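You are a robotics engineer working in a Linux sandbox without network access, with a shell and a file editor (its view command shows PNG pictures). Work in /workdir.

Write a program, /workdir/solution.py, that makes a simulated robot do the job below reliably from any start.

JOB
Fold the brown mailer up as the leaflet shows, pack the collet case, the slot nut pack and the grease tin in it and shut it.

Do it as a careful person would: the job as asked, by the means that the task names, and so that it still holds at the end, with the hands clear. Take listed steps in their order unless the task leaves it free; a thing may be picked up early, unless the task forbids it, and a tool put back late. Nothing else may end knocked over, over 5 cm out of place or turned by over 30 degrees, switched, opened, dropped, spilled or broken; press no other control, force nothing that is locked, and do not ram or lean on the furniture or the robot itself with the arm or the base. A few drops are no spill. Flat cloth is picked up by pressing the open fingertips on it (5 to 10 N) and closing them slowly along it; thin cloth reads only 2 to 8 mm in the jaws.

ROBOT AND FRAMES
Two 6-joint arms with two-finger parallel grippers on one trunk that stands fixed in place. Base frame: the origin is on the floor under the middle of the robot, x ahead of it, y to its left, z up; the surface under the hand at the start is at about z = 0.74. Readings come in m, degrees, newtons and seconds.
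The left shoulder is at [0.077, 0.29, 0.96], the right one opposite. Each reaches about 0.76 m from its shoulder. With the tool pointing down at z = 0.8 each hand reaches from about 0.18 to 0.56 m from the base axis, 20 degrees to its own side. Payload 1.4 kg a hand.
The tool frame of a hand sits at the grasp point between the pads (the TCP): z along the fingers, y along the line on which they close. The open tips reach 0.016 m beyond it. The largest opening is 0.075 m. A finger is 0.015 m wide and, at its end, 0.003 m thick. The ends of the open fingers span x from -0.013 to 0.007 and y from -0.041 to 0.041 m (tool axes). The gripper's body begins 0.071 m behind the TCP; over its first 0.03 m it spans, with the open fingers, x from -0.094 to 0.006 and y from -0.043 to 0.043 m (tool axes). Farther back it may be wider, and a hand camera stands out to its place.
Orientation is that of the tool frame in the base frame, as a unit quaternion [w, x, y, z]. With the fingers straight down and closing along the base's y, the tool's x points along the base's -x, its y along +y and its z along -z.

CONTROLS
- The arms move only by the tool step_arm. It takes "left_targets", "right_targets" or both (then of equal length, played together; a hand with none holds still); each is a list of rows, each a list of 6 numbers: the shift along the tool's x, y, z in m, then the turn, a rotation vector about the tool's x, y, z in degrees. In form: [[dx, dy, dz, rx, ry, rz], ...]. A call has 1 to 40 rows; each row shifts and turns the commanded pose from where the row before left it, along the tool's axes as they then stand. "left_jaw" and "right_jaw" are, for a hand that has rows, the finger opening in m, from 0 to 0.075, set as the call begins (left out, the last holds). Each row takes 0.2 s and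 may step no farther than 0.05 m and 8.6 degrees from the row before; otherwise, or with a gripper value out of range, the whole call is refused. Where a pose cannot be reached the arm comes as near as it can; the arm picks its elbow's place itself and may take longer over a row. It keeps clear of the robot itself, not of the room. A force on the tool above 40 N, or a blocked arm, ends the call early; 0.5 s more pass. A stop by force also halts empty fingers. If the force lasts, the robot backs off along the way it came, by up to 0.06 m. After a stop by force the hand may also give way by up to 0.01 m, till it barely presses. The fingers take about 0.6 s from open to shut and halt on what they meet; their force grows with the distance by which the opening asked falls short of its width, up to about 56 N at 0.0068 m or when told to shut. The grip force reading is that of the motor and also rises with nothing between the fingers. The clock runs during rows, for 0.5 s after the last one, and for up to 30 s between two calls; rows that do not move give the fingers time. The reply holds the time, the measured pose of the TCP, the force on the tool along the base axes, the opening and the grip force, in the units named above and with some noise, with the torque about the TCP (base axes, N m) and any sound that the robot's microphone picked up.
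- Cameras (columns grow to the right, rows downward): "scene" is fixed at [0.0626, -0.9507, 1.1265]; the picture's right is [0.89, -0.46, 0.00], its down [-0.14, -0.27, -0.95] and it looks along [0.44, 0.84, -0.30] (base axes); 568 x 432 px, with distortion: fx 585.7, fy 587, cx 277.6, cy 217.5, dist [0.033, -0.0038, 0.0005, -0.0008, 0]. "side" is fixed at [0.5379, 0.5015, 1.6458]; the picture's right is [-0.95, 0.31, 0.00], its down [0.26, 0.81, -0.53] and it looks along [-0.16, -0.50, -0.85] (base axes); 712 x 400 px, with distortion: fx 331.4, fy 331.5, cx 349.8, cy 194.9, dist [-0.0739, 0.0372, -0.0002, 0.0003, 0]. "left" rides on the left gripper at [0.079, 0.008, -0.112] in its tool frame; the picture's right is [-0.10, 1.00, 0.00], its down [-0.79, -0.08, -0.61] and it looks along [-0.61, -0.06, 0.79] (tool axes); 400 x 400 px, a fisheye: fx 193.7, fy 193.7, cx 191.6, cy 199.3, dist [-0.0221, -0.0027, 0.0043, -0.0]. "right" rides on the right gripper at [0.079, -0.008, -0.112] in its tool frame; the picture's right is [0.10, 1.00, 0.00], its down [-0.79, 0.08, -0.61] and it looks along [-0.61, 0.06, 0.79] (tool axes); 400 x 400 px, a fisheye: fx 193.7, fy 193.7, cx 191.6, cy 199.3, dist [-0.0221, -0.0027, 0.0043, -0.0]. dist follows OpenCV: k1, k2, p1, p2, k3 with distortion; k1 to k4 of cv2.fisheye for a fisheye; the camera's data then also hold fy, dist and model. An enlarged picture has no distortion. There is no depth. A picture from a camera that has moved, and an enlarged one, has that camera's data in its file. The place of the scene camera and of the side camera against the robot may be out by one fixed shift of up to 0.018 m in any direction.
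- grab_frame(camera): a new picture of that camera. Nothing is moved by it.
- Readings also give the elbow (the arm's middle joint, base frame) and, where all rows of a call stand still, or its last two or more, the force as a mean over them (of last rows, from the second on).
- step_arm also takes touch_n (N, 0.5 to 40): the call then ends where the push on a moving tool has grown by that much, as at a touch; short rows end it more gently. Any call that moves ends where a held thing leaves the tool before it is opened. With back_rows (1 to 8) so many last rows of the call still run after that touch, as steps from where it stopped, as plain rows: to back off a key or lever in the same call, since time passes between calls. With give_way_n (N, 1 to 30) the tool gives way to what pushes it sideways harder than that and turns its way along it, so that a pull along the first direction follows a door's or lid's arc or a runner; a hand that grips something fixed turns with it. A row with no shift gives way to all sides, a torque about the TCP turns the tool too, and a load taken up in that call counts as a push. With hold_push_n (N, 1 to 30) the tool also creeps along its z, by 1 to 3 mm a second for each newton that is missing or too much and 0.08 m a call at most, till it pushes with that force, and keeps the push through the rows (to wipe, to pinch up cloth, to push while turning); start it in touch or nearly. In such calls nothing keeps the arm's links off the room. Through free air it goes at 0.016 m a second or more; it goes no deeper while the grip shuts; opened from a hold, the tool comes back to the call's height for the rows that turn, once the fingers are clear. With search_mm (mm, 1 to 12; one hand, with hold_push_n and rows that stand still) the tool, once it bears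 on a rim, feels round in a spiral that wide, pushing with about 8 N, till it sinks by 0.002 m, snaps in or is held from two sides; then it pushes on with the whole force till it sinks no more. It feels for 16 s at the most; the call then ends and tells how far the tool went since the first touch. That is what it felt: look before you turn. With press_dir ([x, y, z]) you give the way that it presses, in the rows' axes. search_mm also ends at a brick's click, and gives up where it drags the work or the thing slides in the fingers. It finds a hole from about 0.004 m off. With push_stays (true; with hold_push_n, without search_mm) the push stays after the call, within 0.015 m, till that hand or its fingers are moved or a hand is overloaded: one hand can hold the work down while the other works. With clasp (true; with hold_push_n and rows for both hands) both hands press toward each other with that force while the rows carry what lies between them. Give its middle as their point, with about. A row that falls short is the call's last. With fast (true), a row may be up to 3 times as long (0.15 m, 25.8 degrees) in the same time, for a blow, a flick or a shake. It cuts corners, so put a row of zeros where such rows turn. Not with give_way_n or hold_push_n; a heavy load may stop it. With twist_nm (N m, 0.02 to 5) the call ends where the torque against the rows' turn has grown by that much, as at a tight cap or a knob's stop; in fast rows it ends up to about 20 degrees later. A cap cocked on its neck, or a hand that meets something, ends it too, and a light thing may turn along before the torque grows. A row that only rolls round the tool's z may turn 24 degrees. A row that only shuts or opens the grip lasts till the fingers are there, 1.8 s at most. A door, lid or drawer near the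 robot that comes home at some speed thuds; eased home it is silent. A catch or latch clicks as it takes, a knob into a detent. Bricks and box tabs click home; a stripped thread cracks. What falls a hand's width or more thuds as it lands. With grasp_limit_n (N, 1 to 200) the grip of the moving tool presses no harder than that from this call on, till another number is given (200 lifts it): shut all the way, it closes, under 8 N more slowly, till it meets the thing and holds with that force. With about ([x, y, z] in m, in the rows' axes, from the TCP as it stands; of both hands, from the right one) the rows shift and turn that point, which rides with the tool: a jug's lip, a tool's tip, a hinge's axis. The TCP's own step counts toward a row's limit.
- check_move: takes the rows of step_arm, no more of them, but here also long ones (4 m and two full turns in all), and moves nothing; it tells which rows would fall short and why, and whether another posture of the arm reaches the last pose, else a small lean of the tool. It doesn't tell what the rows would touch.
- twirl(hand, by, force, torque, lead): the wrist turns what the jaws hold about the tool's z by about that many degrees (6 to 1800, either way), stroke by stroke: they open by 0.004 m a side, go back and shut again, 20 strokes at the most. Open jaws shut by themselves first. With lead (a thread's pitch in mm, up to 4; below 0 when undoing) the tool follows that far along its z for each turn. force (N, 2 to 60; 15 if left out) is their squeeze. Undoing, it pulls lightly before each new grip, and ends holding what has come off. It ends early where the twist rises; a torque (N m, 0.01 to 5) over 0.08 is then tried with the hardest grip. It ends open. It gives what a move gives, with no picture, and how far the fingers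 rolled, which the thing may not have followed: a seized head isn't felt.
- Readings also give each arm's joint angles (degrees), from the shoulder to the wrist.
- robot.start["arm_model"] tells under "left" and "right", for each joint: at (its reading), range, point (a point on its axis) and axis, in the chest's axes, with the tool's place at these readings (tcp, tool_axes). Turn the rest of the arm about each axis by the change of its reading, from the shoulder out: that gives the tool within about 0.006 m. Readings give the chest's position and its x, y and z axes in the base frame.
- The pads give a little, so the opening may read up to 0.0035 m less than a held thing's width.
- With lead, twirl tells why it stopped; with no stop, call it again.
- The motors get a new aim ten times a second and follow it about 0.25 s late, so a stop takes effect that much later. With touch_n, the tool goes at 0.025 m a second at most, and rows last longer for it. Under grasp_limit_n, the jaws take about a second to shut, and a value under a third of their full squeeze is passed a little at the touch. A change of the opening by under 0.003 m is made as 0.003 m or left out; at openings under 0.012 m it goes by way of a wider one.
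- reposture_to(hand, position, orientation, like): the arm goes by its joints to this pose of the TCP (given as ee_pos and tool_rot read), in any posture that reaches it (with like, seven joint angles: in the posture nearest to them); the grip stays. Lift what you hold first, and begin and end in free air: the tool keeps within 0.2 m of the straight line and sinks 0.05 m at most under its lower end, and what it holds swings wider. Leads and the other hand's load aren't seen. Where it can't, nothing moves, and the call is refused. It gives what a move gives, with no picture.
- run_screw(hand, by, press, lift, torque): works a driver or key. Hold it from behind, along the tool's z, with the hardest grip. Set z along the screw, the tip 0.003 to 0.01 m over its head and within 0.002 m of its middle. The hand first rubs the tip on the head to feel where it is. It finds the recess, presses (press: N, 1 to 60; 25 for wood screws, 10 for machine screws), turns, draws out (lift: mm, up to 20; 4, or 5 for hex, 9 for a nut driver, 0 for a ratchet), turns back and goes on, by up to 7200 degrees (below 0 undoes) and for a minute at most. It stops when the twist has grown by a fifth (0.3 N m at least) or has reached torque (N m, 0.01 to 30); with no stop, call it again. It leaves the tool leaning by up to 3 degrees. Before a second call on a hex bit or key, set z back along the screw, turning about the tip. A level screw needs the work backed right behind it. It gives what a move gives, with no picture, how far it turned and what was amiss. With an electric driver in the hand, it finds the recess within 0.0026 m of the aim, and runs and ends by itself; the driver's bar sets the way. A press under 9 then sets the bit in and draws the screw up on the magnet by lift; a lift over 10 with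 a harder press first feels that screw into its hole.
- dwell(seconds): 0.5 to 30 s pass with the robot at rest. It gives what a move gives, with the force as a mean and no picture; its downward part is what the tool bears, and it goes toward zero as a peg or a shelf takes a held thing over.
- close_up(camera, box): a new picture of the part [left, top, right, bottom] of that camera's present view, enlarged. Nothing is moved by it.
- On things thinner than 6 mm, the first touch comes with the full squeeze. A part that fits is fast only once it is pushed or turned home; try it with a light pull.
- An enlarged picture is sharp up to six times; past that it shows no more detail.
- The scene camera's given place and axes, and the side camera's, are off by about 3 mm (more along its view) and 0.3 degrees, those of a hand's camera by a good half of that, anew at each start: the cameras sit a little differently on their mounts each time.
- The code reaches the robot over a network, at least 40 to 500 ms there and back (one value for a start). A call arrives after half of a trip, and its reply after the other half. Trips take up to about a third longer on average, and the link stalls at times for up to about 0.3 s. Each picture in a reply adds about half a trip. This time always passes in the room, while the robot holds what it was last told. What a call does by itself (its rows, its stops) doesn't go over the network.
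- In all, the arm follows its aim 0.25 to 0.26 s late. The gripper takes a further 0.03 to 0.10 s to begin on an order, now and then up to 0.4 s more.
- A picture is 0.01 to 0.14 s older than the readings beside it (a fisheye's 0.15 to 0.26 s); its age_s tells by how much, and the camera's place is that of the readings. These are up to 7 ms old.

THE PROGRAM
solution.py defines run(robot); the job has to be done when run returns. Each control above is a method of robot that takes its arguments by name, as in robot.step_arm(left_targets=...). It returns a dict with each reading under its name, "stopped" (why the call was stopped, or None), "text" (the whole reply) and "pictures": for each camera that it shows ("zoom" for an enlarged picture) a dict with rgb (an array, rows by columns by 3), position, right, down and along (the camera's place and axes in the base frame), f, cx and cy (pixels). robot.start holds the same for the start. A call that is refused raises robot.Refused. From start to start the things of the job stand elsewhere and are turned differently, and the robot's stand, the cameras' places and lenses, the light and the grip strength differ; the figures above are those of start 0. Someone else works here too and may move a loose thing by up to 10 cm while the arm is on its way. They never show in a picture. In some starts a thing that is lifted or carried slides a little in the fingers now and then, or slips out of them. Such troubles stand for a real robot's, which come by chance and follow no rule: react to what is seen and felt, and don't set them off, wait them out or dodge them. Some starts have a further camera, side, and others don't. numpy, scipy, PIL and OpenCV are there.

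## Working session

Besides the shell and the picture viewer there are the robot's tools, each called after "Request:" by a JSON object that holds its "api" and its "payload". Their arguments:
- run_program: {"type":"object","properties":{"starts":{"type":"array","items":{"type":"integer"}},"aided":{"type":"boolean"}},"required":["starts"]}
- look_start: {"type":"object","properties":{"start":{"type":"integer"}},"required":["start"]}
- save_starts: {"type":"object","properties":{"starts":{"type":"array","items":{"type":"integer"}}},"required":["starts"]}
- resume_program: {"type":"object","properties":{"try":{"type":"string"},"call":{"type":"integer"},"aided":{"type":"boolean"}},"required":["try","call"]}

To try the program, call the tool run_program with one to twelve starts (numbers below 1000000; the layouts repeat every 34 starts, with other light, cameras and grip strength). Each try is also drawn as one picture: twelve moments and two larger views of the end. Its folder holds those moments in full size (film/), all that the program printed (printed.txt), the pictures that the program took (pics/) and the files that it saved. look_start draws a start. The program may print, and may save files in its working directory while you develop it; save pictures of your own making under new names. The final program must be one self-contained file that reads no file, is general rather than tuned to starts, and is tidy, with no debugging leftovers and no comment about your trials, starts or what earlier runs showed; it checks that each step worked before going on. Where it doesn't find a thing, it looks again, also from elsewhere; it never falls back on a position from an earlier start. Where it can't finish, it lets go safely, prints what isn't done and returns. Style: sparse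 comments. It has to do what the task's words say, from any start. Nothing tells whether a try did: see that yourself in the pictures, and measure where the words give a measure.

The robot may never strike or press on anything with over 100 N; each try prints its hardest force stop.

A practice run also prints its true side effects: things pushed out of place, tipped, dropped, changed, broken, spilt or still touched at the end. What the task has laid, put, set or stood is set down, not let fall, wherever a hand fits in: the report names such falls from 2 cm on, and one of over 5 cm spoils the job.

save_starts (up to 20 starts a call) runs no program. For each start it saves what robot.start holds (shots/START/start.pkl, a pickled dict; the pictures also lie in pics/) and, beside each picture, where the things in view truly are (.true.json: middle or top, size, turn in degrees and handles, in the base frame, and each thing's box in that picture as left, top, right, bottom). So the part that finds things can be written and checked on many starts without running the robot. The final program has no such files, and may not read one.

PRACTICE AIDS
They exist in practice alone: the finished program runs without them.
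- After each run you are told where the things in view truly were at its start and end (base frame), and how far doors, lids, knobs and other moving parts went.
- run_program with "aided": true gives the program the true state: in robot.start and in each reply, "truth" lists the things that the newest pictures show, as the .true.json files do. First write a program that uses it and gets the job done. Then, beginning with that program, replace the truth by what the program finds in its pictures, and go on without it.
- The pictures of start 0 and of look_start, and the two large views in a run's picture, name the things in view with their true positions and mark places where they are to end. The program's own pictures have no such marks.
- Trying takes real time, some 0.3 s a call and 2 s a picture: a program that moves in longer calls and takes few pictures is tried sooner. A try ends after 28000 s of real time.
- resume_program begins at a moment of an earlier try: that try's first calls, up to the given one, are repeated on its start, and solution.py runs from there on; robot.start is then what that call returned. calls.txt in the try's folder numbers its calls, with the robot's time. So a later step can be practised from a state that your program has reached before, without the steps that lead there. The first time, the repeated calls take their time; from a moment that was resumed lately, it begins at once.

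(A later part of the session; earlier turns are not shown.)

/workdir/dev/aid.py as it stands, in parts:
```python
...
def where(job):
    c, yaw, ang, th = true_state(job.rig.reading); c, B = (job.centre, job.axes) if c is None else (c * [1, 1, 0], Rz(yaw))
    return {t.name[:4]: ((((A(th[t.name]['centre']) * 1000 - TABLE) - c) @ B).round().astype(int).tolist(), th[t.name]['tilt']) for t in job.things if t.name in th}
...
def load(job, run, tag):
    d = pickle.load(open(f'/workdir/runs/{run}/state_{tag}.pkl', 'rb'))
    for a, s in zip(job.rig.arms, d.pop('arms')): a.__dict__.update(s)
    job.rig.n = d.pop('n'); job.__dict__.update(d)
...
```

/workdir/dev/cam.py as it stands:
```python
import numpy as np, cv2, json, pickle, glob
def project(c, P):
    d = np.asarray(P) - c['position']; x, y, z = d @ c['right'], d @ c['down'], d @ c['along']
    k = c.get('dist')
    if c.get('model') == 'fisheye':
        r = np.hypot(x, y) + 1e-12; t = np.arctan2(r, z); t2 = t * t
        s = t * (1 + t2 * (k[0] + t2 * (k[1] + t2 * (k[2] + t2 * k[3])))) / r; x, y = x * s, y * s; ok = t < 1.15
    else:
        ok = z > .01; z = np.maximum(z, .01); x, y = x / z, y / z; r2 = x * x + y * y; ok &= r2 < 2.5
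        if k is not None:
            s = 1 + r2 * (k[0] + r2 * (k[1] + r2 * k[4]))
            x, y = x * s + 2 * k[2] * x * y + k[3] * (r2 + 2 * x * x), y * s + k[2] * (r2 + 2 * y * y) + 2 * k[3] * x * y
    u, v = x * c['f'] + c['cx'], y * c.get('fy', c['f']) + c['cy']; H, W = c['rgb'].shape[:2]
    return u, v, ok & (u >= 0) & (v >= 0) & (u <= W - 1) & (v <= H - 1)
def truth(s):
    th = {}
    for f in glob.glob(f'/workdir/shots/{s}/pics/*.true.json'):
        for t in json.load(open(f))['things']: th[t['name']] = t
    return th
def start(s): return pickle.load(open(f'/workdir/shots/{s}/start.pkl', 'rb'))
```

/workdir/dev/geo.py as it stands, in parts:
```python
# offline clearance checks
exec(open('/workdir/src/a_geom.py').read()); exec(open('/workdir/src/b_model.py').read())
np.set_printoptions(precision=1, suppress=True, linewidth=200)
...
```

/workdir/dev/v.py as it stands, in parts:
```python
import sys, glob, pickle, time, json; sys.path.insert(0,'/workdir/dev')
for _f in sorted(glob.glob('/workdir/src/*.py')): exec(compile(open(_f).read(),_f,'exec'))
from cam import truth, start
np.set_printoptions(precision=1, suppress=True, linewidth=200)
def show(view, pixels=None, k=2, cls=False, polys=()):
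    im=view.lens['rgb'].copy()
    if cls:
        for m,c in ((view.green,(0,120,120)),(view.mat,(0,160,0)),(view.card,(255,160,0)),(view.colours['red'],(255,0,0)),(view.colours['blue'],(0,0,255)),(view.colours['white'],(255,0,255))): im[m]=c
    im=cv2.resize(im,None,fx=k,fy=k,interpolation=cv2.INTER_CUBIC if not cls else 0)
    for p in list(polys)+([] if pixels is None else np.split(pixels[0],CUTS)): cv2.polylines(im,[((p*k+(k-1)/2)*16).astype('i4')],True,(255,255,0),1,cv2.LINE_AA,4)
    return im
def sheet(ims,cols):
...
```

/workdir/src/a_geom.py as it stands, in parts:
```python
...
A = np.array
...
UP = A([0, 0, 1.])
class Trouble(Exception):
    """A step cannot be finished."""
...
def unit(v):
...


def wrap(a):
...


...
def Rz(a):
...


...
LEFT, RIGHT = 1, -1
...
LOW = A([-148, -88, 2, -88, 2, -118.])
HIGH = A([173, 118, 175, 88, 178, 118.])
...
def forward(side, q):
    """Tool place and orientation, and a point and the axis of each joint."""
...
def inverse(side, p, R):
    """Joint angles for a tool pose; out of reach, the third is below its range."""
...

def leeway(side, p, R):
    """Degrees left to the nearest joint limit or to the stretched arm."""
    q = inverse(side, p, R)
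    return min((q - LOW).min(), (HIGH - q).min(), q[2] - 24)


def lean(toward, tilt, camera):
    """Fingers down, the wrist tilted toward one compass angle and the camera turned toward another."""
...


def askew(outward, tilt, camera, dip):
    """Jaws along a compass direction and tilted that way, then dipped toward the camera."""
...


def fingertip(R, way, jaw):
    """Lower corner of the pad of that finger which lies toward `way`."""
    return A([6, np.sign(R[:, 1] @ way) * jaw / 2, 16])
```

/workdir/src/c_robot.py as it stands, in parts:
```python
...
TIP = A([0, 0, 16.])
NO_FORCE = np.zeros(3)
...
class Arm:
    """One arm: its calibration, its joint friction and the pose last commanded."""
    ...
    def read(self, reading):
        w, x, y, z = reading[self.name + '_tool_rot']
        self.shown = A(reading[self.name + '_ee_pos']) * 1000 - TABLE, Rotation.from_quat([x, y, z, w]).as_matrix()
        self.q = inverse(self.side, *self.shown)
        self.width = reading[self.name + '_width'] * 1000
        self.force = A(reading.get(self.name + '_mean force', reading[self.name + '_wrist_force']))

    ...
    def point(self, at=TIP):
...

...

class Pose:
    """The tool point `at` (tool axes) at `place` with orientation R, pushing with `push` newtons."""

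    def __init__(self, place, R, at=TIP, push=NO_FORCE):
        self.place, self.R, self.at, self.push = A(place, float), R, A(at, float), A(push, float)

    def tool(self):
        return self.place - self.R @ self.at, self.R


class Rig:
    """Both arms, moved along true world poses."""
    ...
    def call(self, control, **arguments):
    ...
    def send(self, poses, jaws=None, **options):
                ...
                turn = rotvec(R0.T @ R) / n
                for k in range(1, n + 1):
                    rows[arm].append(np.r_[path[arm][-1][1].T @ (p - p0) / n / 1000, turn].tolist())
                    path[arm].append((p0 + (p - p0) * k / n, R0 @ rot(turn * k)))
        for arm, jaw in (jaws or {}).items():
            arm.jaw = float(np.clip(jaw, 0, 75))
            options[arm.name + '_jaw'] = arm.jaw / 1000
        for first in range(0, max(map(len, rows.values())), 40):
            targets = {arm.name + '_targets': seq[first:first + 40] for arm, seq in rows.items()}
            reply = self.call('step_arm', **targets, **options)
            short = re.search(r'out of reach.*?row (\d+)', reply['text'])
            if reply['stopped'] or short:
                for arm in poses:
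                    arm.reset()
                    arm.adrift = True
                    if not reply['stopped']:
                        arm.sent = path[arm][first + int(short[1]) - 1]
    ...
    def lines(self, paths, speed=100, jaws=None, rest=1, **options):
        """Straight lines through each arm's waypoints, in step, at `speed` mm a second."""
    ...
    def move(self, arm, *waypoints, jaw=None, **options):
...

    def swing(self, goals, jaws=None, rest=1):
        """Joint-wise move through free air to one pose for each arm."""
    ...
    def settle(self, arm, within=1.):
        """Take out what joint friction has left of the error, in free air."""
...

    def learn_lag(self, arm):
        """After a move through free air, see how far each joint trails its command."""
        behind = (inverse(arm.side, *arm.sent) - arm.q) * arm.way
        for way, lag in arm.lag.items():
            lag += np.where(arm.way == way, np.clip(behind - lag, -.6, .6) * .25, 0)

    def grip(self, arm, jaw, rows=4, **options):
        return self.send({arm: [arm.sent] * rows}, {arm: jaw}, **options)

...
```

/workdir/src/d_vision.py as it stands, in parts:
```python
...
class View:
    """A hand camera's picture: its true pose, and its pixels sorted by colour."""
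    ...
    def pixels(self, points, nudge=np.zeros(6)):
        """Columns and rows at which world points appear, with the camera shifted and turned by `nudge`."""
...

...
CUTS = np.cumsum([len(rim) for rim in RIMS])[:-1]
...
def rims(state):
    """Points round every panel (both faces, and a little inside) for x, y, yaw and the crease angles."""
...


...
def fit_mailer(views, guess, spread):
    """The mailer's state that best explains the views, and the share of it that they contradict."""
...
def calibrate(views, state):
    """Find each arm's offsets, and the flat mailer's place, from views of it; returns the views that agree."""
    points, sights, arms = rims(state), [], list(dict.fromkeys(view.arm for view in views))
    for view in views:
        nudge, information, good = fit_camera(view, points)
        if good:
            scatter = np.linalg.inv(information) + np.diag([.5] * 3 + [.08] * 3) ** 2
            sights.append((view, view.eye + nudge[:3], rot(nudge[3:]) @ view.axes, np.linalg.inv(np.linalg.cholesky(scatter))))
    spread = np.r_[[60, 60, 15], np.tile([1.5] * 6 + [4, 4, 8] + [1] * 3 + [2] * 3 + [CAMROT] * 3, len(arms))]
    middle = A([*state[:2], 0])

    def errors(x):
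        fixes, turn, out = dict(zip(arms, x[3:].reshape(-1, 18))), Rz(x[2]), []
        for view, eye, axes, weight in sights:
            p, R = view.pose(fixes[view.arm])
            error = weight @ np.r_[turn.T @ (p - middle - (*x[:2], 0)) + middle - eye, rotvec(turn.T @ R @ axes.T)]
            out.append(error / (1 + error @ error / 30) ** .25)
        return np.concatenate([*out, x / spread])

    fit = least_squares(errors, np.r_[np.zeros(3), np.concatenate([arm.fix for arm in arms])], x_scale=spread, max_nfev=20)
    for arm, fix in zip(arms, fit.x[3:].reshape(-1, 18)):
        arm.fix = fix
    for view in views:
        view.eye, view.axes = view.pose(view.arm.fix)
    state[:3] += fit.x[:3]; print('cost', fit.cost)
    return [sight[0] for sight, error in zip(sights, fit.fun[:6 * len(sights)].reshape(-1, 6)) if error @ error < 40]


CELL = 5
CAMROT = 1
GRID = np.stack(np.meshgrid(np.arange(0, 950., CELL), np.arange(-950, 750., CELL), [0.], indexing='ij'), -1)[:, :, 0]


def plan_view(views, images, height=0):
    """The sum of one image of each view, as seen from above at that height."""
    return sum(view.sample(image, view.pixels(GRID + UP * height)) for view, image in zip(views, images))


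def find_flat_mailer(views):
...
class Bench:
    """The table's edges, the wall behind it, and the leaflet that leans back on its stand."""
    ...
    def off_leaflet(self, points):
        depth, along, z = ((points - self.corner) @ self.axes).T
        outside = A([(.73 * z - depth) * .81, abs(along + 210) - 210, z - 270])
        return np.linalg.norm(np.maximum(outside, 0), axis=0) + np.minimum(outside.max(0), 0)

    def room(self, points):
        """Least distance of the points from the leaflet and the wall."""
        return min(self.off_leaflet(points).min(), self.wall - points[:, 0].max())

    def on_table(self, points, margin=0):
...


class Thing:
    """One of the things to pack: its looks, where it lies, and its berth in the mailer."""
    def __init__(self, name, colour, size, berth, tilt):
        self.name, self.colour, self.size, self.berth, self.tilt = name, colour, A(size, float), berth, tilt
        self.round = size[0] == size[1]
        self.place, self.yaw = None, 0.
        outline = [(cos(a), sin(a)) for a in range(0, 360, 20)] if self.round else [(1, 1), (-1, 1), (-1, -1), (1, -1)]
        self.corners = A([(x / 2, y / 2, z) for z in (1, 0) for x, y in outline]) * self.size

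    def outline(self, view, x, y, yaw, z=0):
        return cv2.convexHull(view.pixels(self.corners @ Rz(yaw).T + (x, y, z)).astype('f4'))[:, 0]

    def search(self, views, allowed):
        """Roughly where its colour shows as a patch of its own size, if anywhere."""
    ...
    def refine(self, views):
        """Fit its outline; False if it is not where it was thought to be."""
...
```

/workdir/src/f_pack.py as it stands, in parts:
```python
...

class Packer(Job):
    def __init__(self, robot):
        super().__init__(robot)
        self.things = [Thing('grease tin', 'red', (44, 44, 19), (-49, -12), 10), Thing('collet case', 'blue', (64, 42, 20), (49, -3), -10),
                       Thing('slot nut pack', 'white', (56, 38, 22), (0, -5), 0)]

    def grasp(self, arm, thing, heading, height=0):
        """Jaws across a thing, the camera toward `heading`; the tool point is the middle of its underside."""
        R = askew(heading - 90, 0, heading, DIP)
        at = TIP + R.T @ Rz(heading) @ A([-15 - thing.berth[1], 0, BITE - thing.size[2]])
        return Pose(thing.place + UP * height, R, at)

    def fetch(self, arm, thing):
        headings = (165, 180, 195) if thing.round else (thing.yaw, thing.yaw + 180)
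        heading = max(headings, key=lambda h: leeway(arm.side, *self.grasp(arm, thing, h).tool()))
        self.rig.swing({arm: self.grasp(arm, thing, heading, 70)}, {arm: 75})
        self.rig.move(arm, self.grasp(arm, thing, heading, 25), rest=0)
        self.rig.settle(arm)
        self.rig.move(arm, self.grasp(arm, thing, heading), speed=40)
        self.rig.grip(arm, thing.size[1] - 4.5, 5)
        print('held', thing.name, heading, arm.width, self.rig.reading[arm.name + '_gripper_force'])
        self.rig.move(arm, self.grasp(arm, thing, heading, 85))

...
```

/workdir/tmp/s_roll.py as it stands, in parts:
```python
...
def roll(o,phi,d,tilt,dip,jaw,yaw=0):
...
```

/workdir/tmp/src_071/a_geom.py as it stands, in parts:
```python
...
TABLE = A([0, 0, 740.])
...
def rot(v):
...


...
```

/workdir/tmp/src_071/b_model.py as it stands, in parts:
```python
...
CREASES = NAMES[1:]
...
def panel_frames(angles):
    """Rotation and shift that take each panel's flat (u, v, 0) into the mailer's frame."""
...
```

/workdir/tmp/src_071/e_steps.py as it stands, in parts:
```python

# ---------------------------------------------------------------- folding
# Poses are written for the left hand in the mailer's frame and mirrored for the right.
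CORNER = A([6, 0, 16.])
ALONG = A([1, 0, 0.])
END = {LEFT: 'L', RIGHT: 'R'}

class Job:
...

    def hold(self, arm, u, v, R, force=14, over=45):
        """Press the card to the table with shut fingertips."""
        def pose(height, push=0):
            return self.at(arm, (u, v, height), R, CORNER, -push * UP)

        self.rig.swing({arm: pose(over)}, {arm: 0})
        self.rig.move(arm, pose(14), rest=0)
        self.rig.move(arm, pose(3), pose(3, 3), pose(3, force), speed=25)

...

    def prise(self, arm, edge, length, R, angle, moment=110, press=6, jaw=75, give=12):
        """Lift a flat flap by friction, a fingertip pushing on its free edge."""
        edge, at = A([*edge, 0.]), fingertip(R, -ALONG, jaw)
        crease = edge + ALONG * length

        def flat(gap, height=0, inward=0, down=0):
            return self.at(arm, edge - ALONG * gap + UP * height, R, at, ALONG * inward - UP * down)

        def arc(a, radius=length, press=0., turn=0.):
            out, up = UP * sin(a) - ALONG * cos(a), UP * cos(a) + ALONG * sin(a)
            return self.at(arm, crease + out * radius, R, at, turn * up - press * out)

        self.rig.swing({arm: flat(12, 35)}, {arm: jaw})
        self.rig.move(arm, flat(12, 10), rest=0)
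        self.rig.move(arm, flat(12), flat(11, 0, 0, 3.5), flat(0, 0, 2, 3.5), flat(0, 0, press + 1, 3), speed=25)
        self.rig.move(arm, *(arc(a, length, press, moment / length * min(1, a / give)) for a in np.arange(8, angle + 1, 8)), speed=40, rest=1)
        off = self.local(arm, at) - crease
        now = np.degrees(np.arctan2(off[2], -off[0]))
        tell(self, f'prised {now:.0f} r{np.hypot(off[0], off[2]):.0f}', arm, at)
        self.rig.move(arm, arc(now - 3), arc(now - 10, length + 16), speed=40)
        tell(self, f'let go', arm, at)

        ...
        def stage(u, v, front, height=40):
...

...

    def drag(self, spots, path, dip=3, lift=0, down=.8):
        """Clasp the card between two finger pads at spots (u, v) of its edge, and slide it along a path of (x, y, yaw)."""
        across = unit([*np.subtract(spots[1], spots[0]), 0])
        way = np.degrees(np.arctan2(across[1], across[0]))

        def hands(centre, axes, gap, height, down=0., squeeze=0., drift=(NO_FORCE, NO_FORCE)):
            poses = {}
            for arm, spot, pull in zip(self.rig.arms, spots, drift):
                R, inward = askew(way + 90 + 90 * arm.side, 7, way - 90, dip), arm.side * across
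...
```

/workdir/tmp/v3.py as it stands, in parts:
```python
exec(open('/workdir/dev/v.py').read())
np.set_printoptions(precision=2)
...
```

```bash
cd /workdir; python3 - <<'E'
p='src/d_vision.py'; s=open(p).read()
s=s.replace("[1.5] * 6 + [4, 4, 8] + [1] * 3 + [2] * 3 + [CAMROT] * 3","[1.5] * 5 + [3, 4, 4, 8] + [1] * 3 + [2] * 3 + [.25] * 3").replace("\nCAMROT = 1","").replace("; print('cost', fit.cost)","")
s=s.replace('''    def room(self, points):
        """Least distance of the points from the leaflet and the wall."""
        return min(self.off_leaflet(points).min(), self.wall - points[:, 0].max())
''','''    def room(self, points):
        """Distance of each point from the leaflet and the wall."""
        return np.minimum(self.off_leaflet(points), self.wall - points[..., 0])
''')
s=s.replace('''        depth, along, z = ((points - self.corner) @ self.axes).T
''','''        depth, along, z = np.moveaxis((points - self.corner) @ self.axes, -1, 0)
''')
s=s.replace('''def plan_view(''','''def cells(points):
    return np.rint((points - GRID[0, 0])[..., :2] / CELL).astype('i4')


def plan_view(''')
open(p,'w').write(s)
p='src/a_geom.py'; s=open(p).read()
s=s.replace('''def leeway(side, p, R):
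    """Degrees left to the nearest joint limit or to the stretched arm."""
    q = inverse(side, p, R)
    return min((q - LOW).min(), (HIGH - q).min(), q[2] - 24)
''','''def leeway(q):
    """Degrees left to the nearest joint limit or to the stretched arm."""
    return min((q - LOW).min(), (HIGH - q).min(), q[2] - 24)


def hull(side, q, jaw):
    """Centres and radii of spheres that cover the fingers, the gripper, its camera and the wrist."""
    p, R, points, axes = forward(side, q)
    half = A([(0, jaw / 2, 10, 8), (-18, jaw / 2 + 4, -8, 10), (-45, jaw / 2 + 5, -26, 12), (-82, 34, -62, 22), (-10, 32, -70, 18)])
    hand = np.vstack([half, half * (1, -1, 1, 1), (81, 8 * side, -122, 26), (-44, 0, -125, 36)])
    wrist = points[4], points[4] + side * axes[4] * 80, points[3], (2 * points[3] + points[2]) / 3
    return np.vstack([p + hand[:, :3] @ R.T, wrist]), np.r_[hand[:, 3], 42, 38, 48, 36]
''')
open(p,'w').write(s)
# split the step file: base goes to e_job.py
s=open('src/e_steps.py').read()
i=s.index('    def prise(self'); j=s.index('    def drag(self')
open('src/g_fold.py','w').write('''

# ---------------------------------------------------------------- folding
class Folder(Mover):
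'''+s[s.index('    def hold(self'):j].rstrip()+'\n')
import os
os.rename('src/e_steps.py','tmp/e_steps_old.py'); os.rename('src/f_pack.py','src/h_pack.py'); os.rename('src/g_close.py','src/i_close.py')
E
cat > src/e_job.py <<'E'


# ---------------------------------------------------------------- the job: where things are, and looking at them
# Poses near the mailer are written for the left hand in the mailer's frame and mirrored for the right.
CORNER = A([6, 0, 16.])
ALONG = A([1, 0, 0.])
MIDDLE = A([0, 45, 0.])
END = {LEFT: 'L', RIGHT: 'R'}
SIGHTS = ((180, 30, -90, 380), (-90, 25, -90, 360), (225, 45, 300, 340), (170, 55, 250, 330), (180, 50, 180, 330),
          (150, 40, 170, 330), (200, 12, 200, 290), (-90, 35, 180, 340), (-20, 20, -90, 280), (200, 25, 320, 300))


def flat(x, y, yaw):
    return np.r_[x, y, yaw, np.zeros(len(CREASES))]


class Job:
    def __init__(self, robot):
        self.rig = Rig(robot)
        self.arms = self.left, self.right = self.rig.arms
        self.views = [View(arm, robot.start['pictures'][arm.name]) for arm in self.arms]
        self.things = [Thing('grease tin', 'red', (44, 44, 19), (-49, -12), 10), Thing('collet case', 'blue', (64, 42, 20), (49, -3), -10),
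                       Thing('slot nut pack', 'white', (56, 38, 22), (0, -5), 0)]
        self.bench = None
        self.locate(flat(380, 0, -90))

    def locate(self, state):
        self.state, self.centre, self.axes = state, A([*state[:2], 0]), Rz(state[2])
        self.angles = dict(zip(CREASES, state[3:]))
        points = rims(state)[0]
        self.raised = points[points[:, 2] > 10]

    def other(self, arm):
        return self.right if arm is self.left else self.left

    def at(self, arm, place, R, at=TIP, push=NO_FORCE):
        axes, hand = self.axes * [arm.side, 1, 1], A([1, arm.side, 1])
        return Pose(self.centre + axes @ place, axes @ R * hand, at * hand, axes @ push)

    def local(self, arm, at=TIP):
        return (arm.point(at * A([1, arm.side, 1])) - self.centre) @ self.axes * [arm.side, 1, 1]

    def on_panel(self, arm, name, angles, place, R, at=TIP, push=NO_FORCE, upright=False):
        """A pose given in the flat frame of a panel; an upright hand does not turn with the panel."""
        turn, shift = panel_frames(angles)[name]
        return self.at(arm, turn @ place + shift, R if upright else turn @ R, at, turn @ push)

    def shift(self, arm, *steps, **options):
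        """Let off any push, then move the hand on by these steps without turning it."""
        p, R = arm.pose(arm.goal)
        places = p + R @ TIP + np.cumsum([(0, 0, 0), *steps], 0) * [arm.side, 1, 1] @ self.axes.T
        return self.rig.move(arm, *(Pose(place, R) for place in places), **options)

    def room(self, arm, q, jaw=75, floor=-20, things=()):
        """Least distance of the hand from the room, the robot's mounting plate, raised panels and things."""
        centres, radii = hull(arm.side, q, jaw)
        x, _, z = centres.T
        plate = np.hypot(np.maximum(x - 150, 0), np.maximum(abs(z - 130) - 35, 0))
        gap = np.minimum.reduce([self.bench.room(centres), np.r_[plate[:-4], 4 * [999]], z - floor])
        for points in (self.raised, *(thing.points() for thing in things)):
            if len(points):
                gap = np.minimum(gap, np.linalg.norm(centres[:, None] - points, axis=2).min(1))
        return (gap - radii).min()

    def ease(self, arm, pose, **more):
        """How freely the arm takes a pose: its room in mm, or twice its leeway in degrees if that is less."""
        q = inverse(arm.side, *pose.tool())
        q = q - arm.fix[:6]
        return 2 * leeway(q) if leeway(q) < 0 else min(2 * leeway(q), self.room(arm, q + arm.fix[:6], **more))

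    def rest(self, arm):
        return Pose((300, 330 * arm.side, 205), lean(180, 0, 180))

    def travel(self, goals, jaws=None, rest=1):
        """Swing through free air, by way of a higher pose or the rest pose where the direct way is not free."""
        def lack(arm, *poses):
            joints = [arm.goal + arm.fix[:6], *(inverse(arm.side, *pose.tool()) for pose in poses)]
            rooms = [self.room(arm, q, floor=25) for a, b in zip(joints, joints[1:]) for q in np.linspace(a, b, 9)]
            return max(0, min(rooms[0] - 3, rooms[-1] - 3, 20) - min(rooms), *(-leeway(q) - 4 for q in joints[1:-1]))

        for arm, goal in goals.items():
            p, R = arm.pose(arm.goal)
            up, over, home = Pose(p + UP * 50, R, np.zeros(3)), Pose(goal.place + UP * 50, goal.R, goal.at), self.rest(arm)
            ways = (), (up,), (over,), (up, over), (home,), (up, home), (home, over), (up, home, over)
            way = next((way for way in ways if not lack(arm, *way, goal)), None)
            for pose in min(ways, key=lambda way: lack(arm, *way, goal)) if way is None else way:
                self.rig.swing({arm: pose})
        return self.rig.swing(goals, jaws, rest)

    def look(self, arm):
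        return View(arm, self.rig.call('grab_frame', camera=arm.name)['pictures'][arm.name])

    def sight(self, arm, target, toward, tilt, camera, distance):
        """A pose from which the hand's camera sees the target above its fingers."""
        R = Rz(-90) * [arm.side, 1, 1] @ lean(toward, tilt, camera) * [1, arm.side, 1]
        return Pose(target, R, arm.mount[0] + A([-.39, 0, .92]) * distance)

    def survey(self):
        """Find the bench, the mailer and the things, and calibrate both arms on the flat mailer."""
        self.bench, state = Bench(self.views), find_flat_mailer(self.views)
        target = np.clip(A([*state[:2], 0]) + Rz(state[2]) @ MIDDLE, (330, -50, 0), (430, 120, 0))
        self.travel({arm: self.rest(arm) for arm in self.arms}, {arm: 75 for arm in self.arms})
        views = []
        for arm in self.arms:
            for sight in SIGHTS:
                poses = (self.sight(arm, target + step, *sight) for step in ((0, 0, 0), (-40, 0, 0), (40, 0, 0), (0, 60, 0), (-40, 60, 0), (-80, 30, 0)))
                pose = next((pose for pose in poses if self.ease(arm, pose, floor=40) > 18 and self.clear_of_leaflet(arm, pose)), None)
                if pose and self.travel({arm: pose}, rest=2):
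                    arm.learn_lag()
                    views.append(self.look(arm))
            self.travel({arm: self.rest(arm)})
        self.views += views
        good = calibrate(self.views, state)
        if min(sum(view.arm is arm for view in good) for arm in self.arms) < 4:
            raise Trouble('the flat mailer is not seen well enough to calibrate the arms')
        self.locate(state)
        self.bench = Bench(self.views)

    def clear_of_leaflet(self, arm, pose):
        centres, radii = hull(arm.side, inverse(arm.side, *pose.tool()), 75)
        return (self.bench.room(centres) - radii).min() > 50

    def inspect(self, changed=None):
        """Look from both sides and fit the mailer; `changed` gives the expected angle and its spread for creases just worked."""
        guess, spread = self.state.copy(), np.r_[8, 8, 4, np.full(len(CREASES), 2.)]
        for name, (angle, doubt) in (changed or {}).items():
            guess[3 + CREASES.index(name)], spread[3 + CREASES.index(name)] = angle, doubt
        self.locate(guess)
        middle = np.clip(self.centre + self.axes @ MIDDLE, (370, -60, 0), (450, 140, 0))
        for nearer in (0, 50):
            poses = {}
            for arm in self.arms:
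                R = askew(90 * arm.side, 30, 180, 8)
                choice = [Pose(middle + (x - nearer, arm.side * 205, 190), R) for x in (25, 0, -25, -50)]
                poses[arm] = max(choice, key=lambda pose: min(self.ease(arm, pose), 20))
            self.travel(poses, {arm: 75 for arm in self.arms}, rest=2)
            self.views = [self.look(arm) for arm in self.arms]
            for wide in (1, 6):
                state, wrong = fit_mailer(self.views, guess, spread * np.r_[wide, wide, wide, np.ones(len(CREASES))])
                if wrong < .03:
                    return self.locate(state)
        raise Trouble('the mailer does not look as it should')
E
cat > src/f_move.py <<'E'


# ---------------------------------------------------------------- making room and bringing the mailer round
DIP = 26
BITE = 11
# Places on the flat mailer's edge that a fingertip can push, with the edge's outward direction.
EDGES = [(s * u, v, 90 - s * (90 - normal)) for s in (1, -1) for u, v, normal in (
    (204.2, 0, 0), (140, 76, 0), (140, -76, 0), (125.8, 171, 0), (128, 95.5, 60), (128, -95.5, -60), (104, 196.7, 70),
    (50, -106.6, -90), (40, 257.3, 90))]
# Where the fingers come low while folding.
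LANES = [(s * u, v) for s in (1, -1) for u, v in ((235, -25), (235, 35), (170, -75), (170, 60), (160, 170), (0, 260), (110, 260))]


def clasps():
    """Pairs of edge places that face each other, with the direction from the first to the second and its skew."""
    for *a, out_a in EDGES:
        for *b, out_b in EDGES:
            way = np.degrees(np.arctan2(b[1] - a[1], b[0] - a[0]))
            skew = max(abs(wrap(way - out_b)), abs(wrap(way + 180 - out_a)))
            if skew < 24 and a != b:
                yield A([(*a, 0), (*b, 0)]), way, skew


def distance_to(states, spots):
    """For each cell of the table, how far it is from the mailer in these states and from fingers at these spots."""
    free = np.ones(GRID.shape[:2], 'u1')
    for state in states:
        for outline in np.split(rims(state)[0], CUTS):
            cv2.fillPoly(free, [cells(outline)[:, ::-1].copy()], 0)
    for spot in spots:
        cv2.circle(free, cells(spot)[::-1].tolist(), 35 // CELL, 0, -1)
    return cv2.distanceTransform(free, cv2.DIST_L2, 5) * CELL


class Mover(Job):
    def find(self, thing, arm=None):
        """Make sure where a thing lies: from where the arm stands, else in the last views, else by looking around."""
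        def seen(views):
            if thing.place is not None and thing.refine(views):
                return True
            thing.search(views, self.bench.on_table(GRID) & (self.bench.off_leaflet(GRID) > 15))
            return thing.place is not None and thing.refine(views)

        last = thing.place
        if seen([self.look(arm)] if arm else self.views):
            return
        targets = [(x, y, 0) for y in (-250, 300, 0, -450) for x in (400, 520)]
        for target in targets if last is None else [last, *targets]:
            hand = self.left if target[1] > self.centre[1] else self.right
            poses = [self.sight(hand, target, *sight) for sight in SIGHTS]
            pose = max(poses, key=lambda pose: min(self.ease(hand, pose, floor=60), 25))
            if self.ease(hand, pose, floor=60) > 10:
                self.travel({self.other(hand): self.rest(self.other(hand))})
                self.travel({hand: pose}, rest=2)
                if seen([self.look(hand)]):
                    return
        raise Trouble(f'the {thing.name} is not to be found')

    def grasp(self, thing, place, heading, dip, height=0, push=0):
        """Jaws across a thing, the camera toward `heading`; the tool point is the middle of its underside."""
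        R = askew(heading - 90, 0, heading, dip)
        at = TIP + R.T @ Rz(heading) @ A([(-15 - thing.berth[1]) * dip / DIP, 0, BITE - thing.size[2]])
        return Pose(place + UP * height, R, at, -push * UP)

    def grasp_ease(self, arm, thing, place, heading, dip):
        others = [other for other in self.things if other is not thing and other.place is not None]
        low = self.ease(arm, self.grasp(thing, place, heading, dip), jaw=thing.size[1] + 22, things=others)
        return low if low < 0 else min(low, self.ease(arm, self.grasp(thing, place, heading, dip, 60)))

    def best_grasp(self, thing, dips, arms):
        """The arm, heading and dip that take a thing most freely, and how freely."""
        headings = range(60, 301, 20) if thing.round else (thing.yaw % 360, (thing.yaw + 180) % 360)
        options = [(arm, heading, dip) for arm in arms for heading in headings for dip in dips]
        ease, _, best = max((min(self.grasp_ease(arm, thing, thing.place, heading, dip), 22) - abs(dip - DIP) / 12 - abs(heading - 180) / 90
                             + arm.side * (thing.place[1] - 30) / 80, -k, (arm, heading, dip)) for k, (arm, heading, dip) in enumerate(options))
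        return best, self.grasp_ease(best[0], thing, thing.place, *best[1:])

    def holds(self, arm, thing):
        return thing.size[1] - 4 < arm.width < thing.size[1] + 3

    def pick_up(self, thing, dips, arms, height):
        """Look at a thing from close by, take it and lift it; returns arm, heading and dip, or None if no grasp is free."""
        for _ in range(8):
            (arm, heading, dip), ease = self.best_grasp(thing, dips, arms)
            if ease < 3:
                return None
            place, yaw, opening = thing.place, thing.yaw, thing.size[1] + 22
            self.travel({self.other(arm): self.rest(self.other(arm))})
            self.travel({arm: self.grasp(thing, place, heading, dip, 60)}, {arm: opening}, rest=2)
            self.find(thing, arm)
            turn = 0 if thing.round else wrap(2 * (thing.yaw - yaw)) / 2
            if np.linalg.norm(thing.place - place) > 15 or abs(turn) > 15:
                continue
            place, heading = thing.place, heading + turn
            self.rig.move(arm, self.grasp(thing, place, heading, dip, 28), speed=60, rest=0)
            self.rig.settle(arm)
            if self.rig.move(arm, self.grasp(thing, place, heading, dip), speed=30):
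                self.rig.grip(arm, thing.size[1] - 4.5, 5)
                if self.holds(arm, thing) and self.rig.move(arm, self.grasp(thing, place, heading, dip, height), speed=60) and self.holds(arm, thing):
                    return arm, heading, dip
            self.rig.grip(arm, 75)
            self.rig.move(arm, self.grasp(thing, place, heading, dip, 70), speed=60, rest=2)
            self.find(thing, arm)
        raise Trouble(f'the {thing.name} cannot be picked up')

    def park(self, thing, now, later):
        """Set a thing down where it is out of the way now and, if it can be, later as well."""
        held = self.pick_up(thing, (DIP, 38, 12, 0, -15), self.arms, 40)
        if not held:
            raise Trouble(f'the {thing.name} is out of reach')
        arm, heading, dip = held
        start, apart = thing.place, np.full(now.shape, 130.)
        for other in self.things:
            if other is not thing and other.place is not None:
                apart = np.minimum(apart, np.linalg.norm(GRID - other.place, axis=2))
        merit = np.minimum(later, 75) + apart / 3 - np.linalg.norm(GRID - start, axis=2) / 25 + np.minimum(self.bench.room(GRID), 130) / 6
        merit[(now < thing.radius + 18) | (apart < 85) | ~self.bench.on_table(GRID, thing.radius + 15)] = -np.inf
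        spots, merit = GRID[::4, ::4].reshape(-1, 3), merit[::4, ::4].ravel()
        order = np.argsort(-merit)[:np.isfinite(merit).sum()]
        choices = ((spot, turn) for spot in spots[order] for turn in (180, 180 - 35 * arm.side, 180 - 70 * arm.side, 180 + 35 * arm.side)
                   if min(self.grasp_ease(arm, thing, spot, turn, d) for d in (dip, DIP)) > 14)
        for spot, turn in choices:
            way = [self.grasp(thing, start + (spot - start) * s, heading + (turn - heading) * s, dip, 40) for s in np.linspace(0, 1, 9)[1:]]
            if min(self.ease(arm, pose, jaw=thing.size[1]) for pose in way) > 2 and self.bench.room(A([pose.place for pose in way])).min() > thing.radius:
                break
        else:
            spot, turn, way = start, heading, [self.grasp(thing, start, heading, dip, 40)]
        if self.rig.move(arm, *way, self.grasp(thing, spot, turn, dip, 12), speed=90, rest=0) and self.holds(arm, thing):
            self.rig.move(arm, self.grasp(thing, spot, turn, dip), self.grasp(thing, spot, turn, dip, 0, 3), speed=25)
            self.rig.move(arm, self.grasp(thing, spot, turn, dip), jaw=thing.size[1] + 16, rest=3)
            thing.place, thing.yaw = spot, turn
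        self.shift(arm, UP * 60, speed=60, rest=2)
        self.find(thing, arm)
        if spot is start:
            raise Trouble(f'there is no room to put the {thing.name} aside')

    def clear(self, now, later):
        """Move aside whatever lies in the area needed now; True if anything had to be moved."""
        moved = False
        for _ in range(8):
            blocking = [thing for thing in self.things if now[tuple(cells(thing.place))] < thing.radius + 6]
            if not blocking:
                return moved
            self.park(max(blocking, key=lambda thing: self.best_grasp(thing, (DIP, 12), self.arms)[1]), now, later)
            moved = True
        raise Trouble('the things cannot be got out of the way')

    def pad(self, arm, clasp, state, dip, gap=0, height=0, down=0., squeeze=0., pull=NO_FORCE):
        """The outer finger's pad against the flat mailer's edge."""
        (spots, way, _), axes = clasp, Rz(state[2])
        R, inward = askew(way + 90 + 90 * arm.side, 7, way - 90, dip), arm.side * unit(spots[1] - spots[0])
        place = (*state[:2], height) + axes @ (spots[arm.side < 0] - inward * gap)
        return Pose(place, axes @ R, fingertip(R, -inward, 75), axes @ inward * squeeze + pull - down * UP)

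    def stroke(self, clasp, path):
        """How far along a path this clasp can take the mailer, and each hand's dip."""
        def reach(arm, dip):
            for k, state in enumerate(path):
                pose = self.pad(arm, clasp, state, dip, 8)
                if abs(wrap(state[2] + clasp[1] + 90)) > 48 or not self.bench.on_table(pose.place, 12) or self.ease(arm, pose) < 9:
                    return k
            return len(path)

        best = [max((reach(arm, dip), -dip) for dip in (3, 14, 26)) for arm in self.arms]
        return min(best)[0] - 1, [-dip for _, dip in best]

    def routes(self, goal):
        """Ways to the goal on which the mailer clears the leaflet and the wall, the shortest first."""
        def middle(state):
            return A([*(state[:2] + (Rz(state[2]) @ MIDDLE)[:2]), state[2]])

        def room(path):
            return min(self.bench.room(outline @ Rz(yaw).T + (x, y, 0)).min() for x, y, yaw in path)

        outline, start, end = rims(flat(0, 0, 0))[0][::4], middle(self.state), middle(goal)
        end[2] = start[2] + wrap(end[2] - start[2])
        turns = [start[:2], end[:2], *((x, end[1] + y) for x in np.minimum((400, 440), self.bench.wall - 238) for y in (-40, 0, 40, 80, 120))]
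        ways = [[start, end], *([start, (*turn, start[2]), (*turn, end[2]), end] for turn in turns)]
        ways += [[start, (*turn, (start[2] + end[2]) / 2), end] for turn in turns[2:]]
        paths = []
        for way in map(A, ways):
            path = [start]
            for a, b in zip(way, way[1:]):
                path += list(np.linspace(a, b, 1 + int(np.ceil(np.linalg.norm((b - a) / (25, 25, 7)))))[1:])
            paths.append(A([(*(point[:2] - (Rz(point[2]) @ MIDDLE)[:2]), point[2]) for point in path]))
        least = min(room(paths[0][[0, -1]]) - 2, 10)
        return sorted((path for path in paths if room(path) > least), key=len)

    def plan(self, goal):
        """The strokes that bring the mailer to its goal: each a clasp, the dips and a path."""
        plans = []
        for path in self.routes(goal):
            strokes = []
            while len(path) > 1:
                _, (steps, dips), clasp = max(((found[0] - clasp[2] / 12 + 3 * (found[0] == len(path) - 1), found, clasp) for clasp in clasps()
                                               for found in [self.stroke(clasp, path)]), key=lambda choice: (choice[1][0] > 0, choice[0]))
                if steps < 1:
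                    break
                strokes.append((clasp, dips, path[:steps + 1]))
                path = path[steps:]
            else:
                plans.append(strokes)
                if len(strokes) == 1 or len(plans) == 3:
                    break
        if not plans:
            raise Trouble('the mailer cannot be brought within reach')
        return min(plans, key=len)

    def drag(self, clasp, dips, path):
        """Clasp the flat mailer between two finger pads and slide it along a path."""
        def hands(state, *how, pulls=(NO_FORCE, NO_FORCE)):
            return {arm: self.pad(arm, clasp, state, dip, *how, pull=pull) for arm, dip, pull in zip(self.arms, dips, pulls)}

        def through(*stages, **options):
            return self.rig.lines({arm: [stage[arm] for stage in stages] for arm in self.arms}, **options)

        here, end = path[0], path[-1]
        self.travel(hands(here, 9, 45), {arm: 75 for arm in self.arms})
        through(hands(here, 9, 10), rest=0)
        through(hands(here, 9, 0), hands(here, 9, 0, 3), speed=25)
        through(hands(here, 0, 0, 3, 2), hands(here, 0, 0, 2, 6), speed=25)
        stages = [hands(here, 0, 0, .8, 6)]
        for a, b in zip(path, path[1:]):
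            steps = (*(b - a)[:2], 0) + clasp[0] @ (Rz(b[2]) - Rz(a[2])).T
            stages.append(hands(b, 0, 0, .8, 6, pulls=[1.5 * step / (np.linalg.norm(step) + 2) for step in steps]))
        through(*stages, speed=60, rest=2)
        through(hands(end, 0, 2, 0, 1), hands(end, 10, 4), hands(end, 14, 45), speed=50)
        self.locate(flat(*end))

    def work_place(self):
        x = np.clip(380, self.bench.near + 90, self.bench.wall - 270)
        return flat(x, np.clip(self.bench.corner[1] + 300, 30, 100) if self.bench.corner[0] < x + 80 else np.clip(self.bench.corner[1] + 150, 30, 100), -90)

    def arrange(self):
        """Bring the mailer before the robot with its lid away from it, and put the things out of the way."""
        goal = self.work_place()
        lanes = [(*goal[:2], 0) + Rz(goal[2]) @ (u, v, 0) for u, v in LANES]
        for _ in range(16):
            error = self.state[:3] - goal[:3]
            if abs(error[0]) < 9 and abs(error[1]) < 15 and abs(wrap(error[2])) < 4:
                self.work_area = distance_to([self.state], lanes)
                if not self.clear(self.work_area, self.work_area):
                    return
            else:
                strokes = self.plan(goal)
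                areas = [([flat(*state) for state in path], [self.pad(arm, clasp, state, 0, 8).place for state in path for arm in self.arms])
                         for clasp, _, path in strokes]
                later = distance_to(sum((area[0] for area in areas), []), sum((area[1] for area in areas), lanes))
                if not self.clear(distance_to(*areas[0]), later):
                    self.drag(*strokes[0])
            self.inspect()
            for thing in self.things:
                self.find(thing)
        raise Trouble('the mailer cannot be brought into place')
E
python3 - <<'E'
p='/workdir/src/a_geom.py'; s=open(p).read()
s=s.replace("return A([6, np.sign(R[:, 1] @ way) * jaw / 2, 16])","return A([6, np.sign(R[:, 1] @ way) * jaw / 2, 16])")
open(p,'w').write(s)
p='/workdir/src/c_robot.py'; s=open(p).read()
i=s.index('    def learn_lag'); j=s.index('    def grip(')
s=s[:i]+s[j:]
s=s.replace('''

class Pose:''','''
    def learn_lag(self):
        """After a move through free air, see how far each joint trails its command."""
        behind = (inverse(self.side, *self.sent) - self.q) * self.way
        for way, lag in self.lag.items():
            lag += np.where(self.way == way, np.clip(behind - lag, -.6, .6) * .25, 0)


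class Pose:''')
open(p,'w').write(s)
p='/workdir/src/d_vision.py'; s=open(p).read()
s=s.replace('''        self.place, self.yaw = None, 0.
''','''        self.radius = size[0] / 2 if self.round else np.hypot(*size[:2]) / 2
        self.place, self.yaw = None, 0.
''')
s=s.replace('''    def outline(self, view, x, y, yaw, z=0):
        return cv2.convexHull(view.pixels(self.corners @ Rz(yaw).T + (x, y, z)).astype('f4'))[:, 0]
''','''    def points(self):
        top = self.corners[:len(self.corners) // 2]
        return np.linspace(top, np.roll(top, 1, 0), 1 if self.round else 6).reshape(-1, 3) * (1, 1, .7) @ Rz(self.yaw).T + self.place

    def outline(self, view, x, y, yaw):
        corners = self.corners[:len(self.corners) // 2] if self.round else self.corners
        return cv2.convexHull(view.pixels(corners @ Rz(yaw).T + (x, y, 0)).astype('f4'))[:, 0]
''')
open(p,'w').write(s)
E
sed -i 's/^class Packer(Job):/class Packer(Folder):/' src/h_pack.py; cat src/*.py > tmp/all.py; python3 -m py_compile tmp/all.py && echo ok
```

```text
ok
```

```bash
cd /workdir; cat > dev/dry.py <<'E'
exec(open('/workdir/dev/v.py').read())
LAY=pickle.load(open('/workdir/tmp/layouts.pkl','rb'))
def tell(*a,**k): pass
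snap=where=tell
class Fake:
    class Refused(Exception): pass
    def __init__(s,st):
        s.start=st; s.P={}; s.w={'left':75.,'right':75.}; s.n=0; s.log=[]; s.job=None; s.tag=''; s.held={}
        for h in s.w:
            w,x,y,z=st[h+'_tool_rot']; s.P[h]=(A(st[h+'_ee_pos'])*1000-TABLE,Rotation.from_quat([x,y,z,w]).as_matrix())
    def reply(s):
        r=dict(stopped=None,text='heard: click, click'); s.n+=1
        for h,(p,R) in s.P.items():
            x,y,z,w=Rotation.from_matrix(R).as_quat(); r.update({h+'_tool_rot':[w,x,y,z],h+'_ee_pos':(p+TABLE)/1000,h+'_width':s.w[h]/1000,h+'_wrist_force':[0,0,0],h+'_gripper_force':0})
        return r
    def step_arm(s,**k):
        for h,sd in (('left',1),('right',-1)):
            if h+'_jaw' in k:
                j=k[h+'_jaw']*1000; s.w[h]=next((t for t in (44,42,38) if abs(j-(t-4.5))<.01),max(j,2.2))
            for row in k.get(h+'_targets',[]):
                p,R=s.P[h]; s.P[h]=p+R@A(row[:3])*1000,R@rot(row[3:]); s.log.append((s.tag,sd,inverse(sd,*s.P[h]),s.w[h]))
        return s.reply()
    def dwell(s,**k): return s.reply()
Arm.row=lambda s,q,at=TIP,push=NO_FORCE:(setattr(s,'goal',q),setattr(s,'push',push),forward(s.side,q)[:2])[2]
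true_pose=lambda side,q,way,fix: forward(side,q)[:2]
def make(L,cls):
    f=Fake(start(9)); j=cls(f); b=Bench.__new__(Bench); b.__dict__.update(L['bench']); j.bench=b; j.locate(flat(*L['blank']))
    for t in j.things: t.place,t.yaw=A([*L['items'][t.name][:2],0]),L['items'][t.name][2]
    j.find=lambda *a,**k:None; j.look=lambda a:None
    return f,j
fit_mailer=lambda views,guess,spread:(guess,0)
def report(f,j,n=3):
    worst={}
    for tag,sd,q,w in f.log:
        c,r=hull(sd,q,w); x,_,z=c[:-4].T
        for k,v in (('leaf',(j.bench.off_leaflet(c)-r).min()),('wall',(j.bench.wall-c[:,0]-r).min()),('plate',(np.hypot(np.maximum(x-150,0),np.maximum(abs(z-130)-35,0))-r[:-4]).min()),('joint',2*leeway(q)+8)):
            key=f'{tag}:{k}{"RL"[sd>0]}'; worst[key]=min(worst.get(key,999),v)
    return ' '.join(f'{k}={v:.0f}' for k,v in sorted(worst.items(),key=lambda i:i[1])[:n] if v<15)
def layout(s):
    L=pickle.loads(pickle.dumps(LAY[s])); b=L['bench']; b['near']=round((b['near']+12)/50)*50; b['wall']=b['near']+500
    return L
E
cat > tmp/d1.py <<'E'
exec(open('/workdir/dev/dry.py').read())
for s in map(int,sys.argv[1:]):
    f,j=make(layout(s),Mover); ev=[]; t=time.time()
    def wrapf(name,fmt):
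        g=getattr(j,name)
        def h(*a): f.tag=name; r=g(*a); ev.append(fmt(*a)); f.tag=''; return r
        setattr(j,name,h)
    wrapf('park',lambda t,*a:f'{t.name[:3]}{t.place[:2].astype(int).tolist()}'); wrapf('drag',lambda c,d,p:f'D{wrap(p[-1][2]-p[0][2]):.0f}/{np.linalg.norm(p[-1][:2]-p[0][:2]):.0f}')
    try: j.travel({a:j.rest(a) for a in j.arms}); j.arrange()
    except Trouble as e: ev.append('TROUBLE '+str(e))
    print(s,*ev,'|',j.state[:2].round(),report(f,j),f'n{f.n} {time.time()-t:.0f}s',flush=True)
E
(python3 tmp/d1.py $(seq 0 16) > tmp/o1 2>&1 &) ; python3 tmp/d1.py $(seq 17 33) > tmp/o2 2>&1; sleep 20; cat tmp/o1 tmp/o2
```

```text
Traceback (most recent call last):
  File "/workdir/tmp/d1.py", line 9, in <module>
    try: j.travel({a:j.rest(a) for a in j.arms}); j.arrange()
                                                  ~~~~~~~~~^^
  File "/workdir/src/f_move.py", line 245, in arrange
    strokes = self.plan(goal)
  File "/workdir/src/f_move.py", line 195, in plan
    _, (steps, dips), clasp = max(((found[0] - clasp[2] / 12 + 3 * (found[0] == len(path) - 1), found, clasp) for clasp in clasps()
                              ~~~^^^^^^^^^^^^^^^^^^^^^^^^^^^^^^^^^^^^^^^^^^^^^^^^^^^^^^^^^^^^^^^^^^^^^^^^^^^^^^^^^^^^^^^^^^^^^^^^^^
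  File "/workdir/src/f_move.py", line 196, in <genexpr>
    for found in [self.stroke(clasp, path)]), key=lambda choice: (choice[1][0] > 0, choice[0]))
                  ~~~~~~~~~~~^^^^^^^^^^^^^
  File "/workdir/src/f_move.py", line 164, in stroke
    best = [max((reach(arm, dip), -dip) for dip in (3, 14, 26)) for arm in self.arms]
            ~~~^^^^^^^^^^^^^^^^^^^^^^^^^^^^^^^^^^^^^^^^^^^^^^^^
  File "/workdir/src/f_move.py", line 164, in <genexpr>
    best = [max((reach(arm, dip), -dip) for dip in (3, 14, 26)) for arm in self.arms]
                 ~~~~~^^^^^^^^^^
  File "/workdir/src/f_move.py", line 159, in reach
    pose = self.pad(arm, clasp, state, dip, 8)
  File "/workdir/src/f_move.py", line 152, in pad
    place = (*state[:2], height) + axes @ (spots[arm.side < 0] - inward * gap)
                                   ~~~~~^~~~~~~~~~~~~~~~~~~~~~~~~~~~~~~~~~~~~~
ValueError: matmul: Input operand 1 has a mismatch in its core dimension 0, with gufunc signature (n?,k),(k,m?)->(n?,m?) (size 2 is different from 3)
Traceback (most recent call last):
  File "/workdir/tmp/d1.py", line 9, in <module>
    try: j.travel({a:j.rest(a) for a in j.arms}); j.arrange()
                                                  ~~~~~~~~~^^
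  File "/workdir/src/f_move.py", line 245, in arrange
    strokes = self.plan(goal)
  File "/workdir/src/f_move.py", line 195, in plan
    _, (steps, dips), clasp = max(((found[0] - clasp[2] / 12 + 3 * (found[0] == len(path) - 1), found, clasp) for clasp in clasps()
                              ~~~^^^^^^^^^^^^^^^^^^^^^^^^^^^^^^^^^^^^^^^^^^^^^^^^^^^^^^^^^^^^^^^^^^^^^^^^^^^^^^^^^^^^^^^^^^^^^^^^^^
  File "/workdir/src/f_move.py", line 196, in <genexpr>
    for found in [self.stroke(clasp, path)]), key=lambda choice: (choice[1][0] > 0, choice[0]))
                  ~~~~~~~~~~~^^^^^^^^^^^^^
  File "/workdir/src/f_move.py", line 164, in stroke
    best = [max((reach(arm, dip), -dip) for dip in (3, 14, 26)) for arm in self.arms]
            ~~~^^^^^^^^^^^^^^^^^^^^^^^^^^^^^^^^^^^^^^^^^^^^^^^^
  File "/workdir/src/f_move.py", line 164, in <genexpr>
    best = [max((reach(arm, dip), -dip) for dip in (3, 14, 26)) for arm in self.arms]
                 ~~~~~^^^^^^^^^^
  File "/workdir/src/f_move.py", line 159, in reach
    pose = self.pad(arm, clasp, state, dip, 8)
  File "/workdir/src/f_move.py", line 152, in pad
    place = (*state[:2], height) + axes @ (spots[arm.side < 0] - inward * gap)
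                                   ~~~~~^~~~~~~~~~~~~~~~~~~~~~~~~~~~~~~~~~~~~~
ValueError: matmul: Input operand 1 has a mismatch in its core dimension 0, with gufunc signature (n?,k),(k,m?)->(n?,m?) (size 2 is different from 3)
```

```bash
cd /workdir; sed -i 's/spots\[arm.side < 0\]/spots[self.arms.index(arm)]/' src/f_move.py; export OMP_NUM_THREADS=1 OPENBLAS_NUM_THREADS=1; python3 tmp/d1.py $(seq 0 16) > tmp/o1 2>&1 & python3 tmp/d1.py $(seq 17 33) > tmp/o2 2>&1; wait; cat tmp/o1 tmp/o2 | cut -c1-220
```

```text
0 D-73/81 slo[360, -510] D-59/32 | [390.  30.] drag:jointL=14 n26 1s
1 D-24/60 | [380.  30.] drag:plateL=14 n8 0s
2 D22/141 | [380.  30.]  n8 0s
3 col[380, -330] gre[540, 310] D-45/134 | [390.  30.]  n29 1s
4 D-59/30 col[240, -350] D-59/19 | [380.  30.]  n26 1s
5 col[260, -290] D-5/68 slo[260, -170] | [380. 100.]  n31 0s
6 gre[240, 250] D-20/164 | [380.  30.]  n19 0s
7 slo[260, -270] col[280, -410] D3/143 gre[440, 410] | [380.  69.]  n40 1s
8 col[240, -190] D53/32 D46/58 gre[400, 450] | [380. 100.]  n38 2s
9 col[320, -310] gre[320, 370] D1/31 | [380.  30.] park:plateR=2 n29 0s
10 D-71/113 D-83/17 slo[300, -350] col[260, -230] | [380.  30.] drag:plateR=6 n36 1s
11 D-81/91 D-13/13 gre[540, 310] | [390.  30.] drag:jointR=-7 n26 1s
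12 col[380, -330] D-35/77 | [390.  30.]  n19 0s
13 slo[300, -330] D83/144 col[320, -470] D6/13 | [380.  30.]  n38 1s
14 col[360, -330] D16/98 slo[360, -470] | [390.  30.]  n30 0s
15 D-80/84 gre[320, 370] D-33/49 | [380.  30.] drag:jointL=14 n26 1s
16 gre[320, 370] col[400, -390] D66/88 slo[300, -310] | [380.  30.]  n40 1s
17 D-72/94 | [380.  30.]  n8 0s
18 slo[300, -410] D24/84 | [380.  30.]  n19 0s
19 gre[240, 290] D-16/89 | [380.  30.]  n19 0s
20 gre[240, 290] D-45/202 | [380.  30.]  n19 1s
21 D16/108 | [390.  30.]  n8 0s
22 slo[260, -230] D3/28 | [380.  66.]  n19 0s
23 col[360, -390] D76/93 D69/82 D14/14 | [390.  30.] drag:jointL=1 n33 2s
24 slo[400, -310] col[400, -450] gre[400, 370] D-59/108 | [390.  30.] drag:plateR=12 n39 1s
25 D-65/69 | [380.  33.] drag:jointR=-0 drag:wallR=8 n9 0s
26 slo[300, -310] D44/68 gre[380, 370] | [380.  30.]  n30 0s
27 slo[320, -310] col[320, -450] D-18/91 | [380.  30.] park:plateR=2 n29 0s
28 slo[280, -290] D-44/81 col[300, -430] D-70/77 D-32/25 | [380.  30.] park:plateR=5 drag:wallL=9 drag:plateL=10 n44 3s
29 gre[380, 370] D24/26 slo[320, -310] col[360, -450] | [380.  30.] park:plateR=13 n40 0s
30 col[420, -330] D-15/59 gre[640, 270] | [390.  30.]  n30 0s
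31 slo[280, -350] D-66/55 D-26/8 | [380. 100.]  n26 1s
32 D-22/41 | [380.  30.]  n8 0s
33 slo[340, -330] D-73/82 col[320, -470] | [380.  30.]  n30 1s
```

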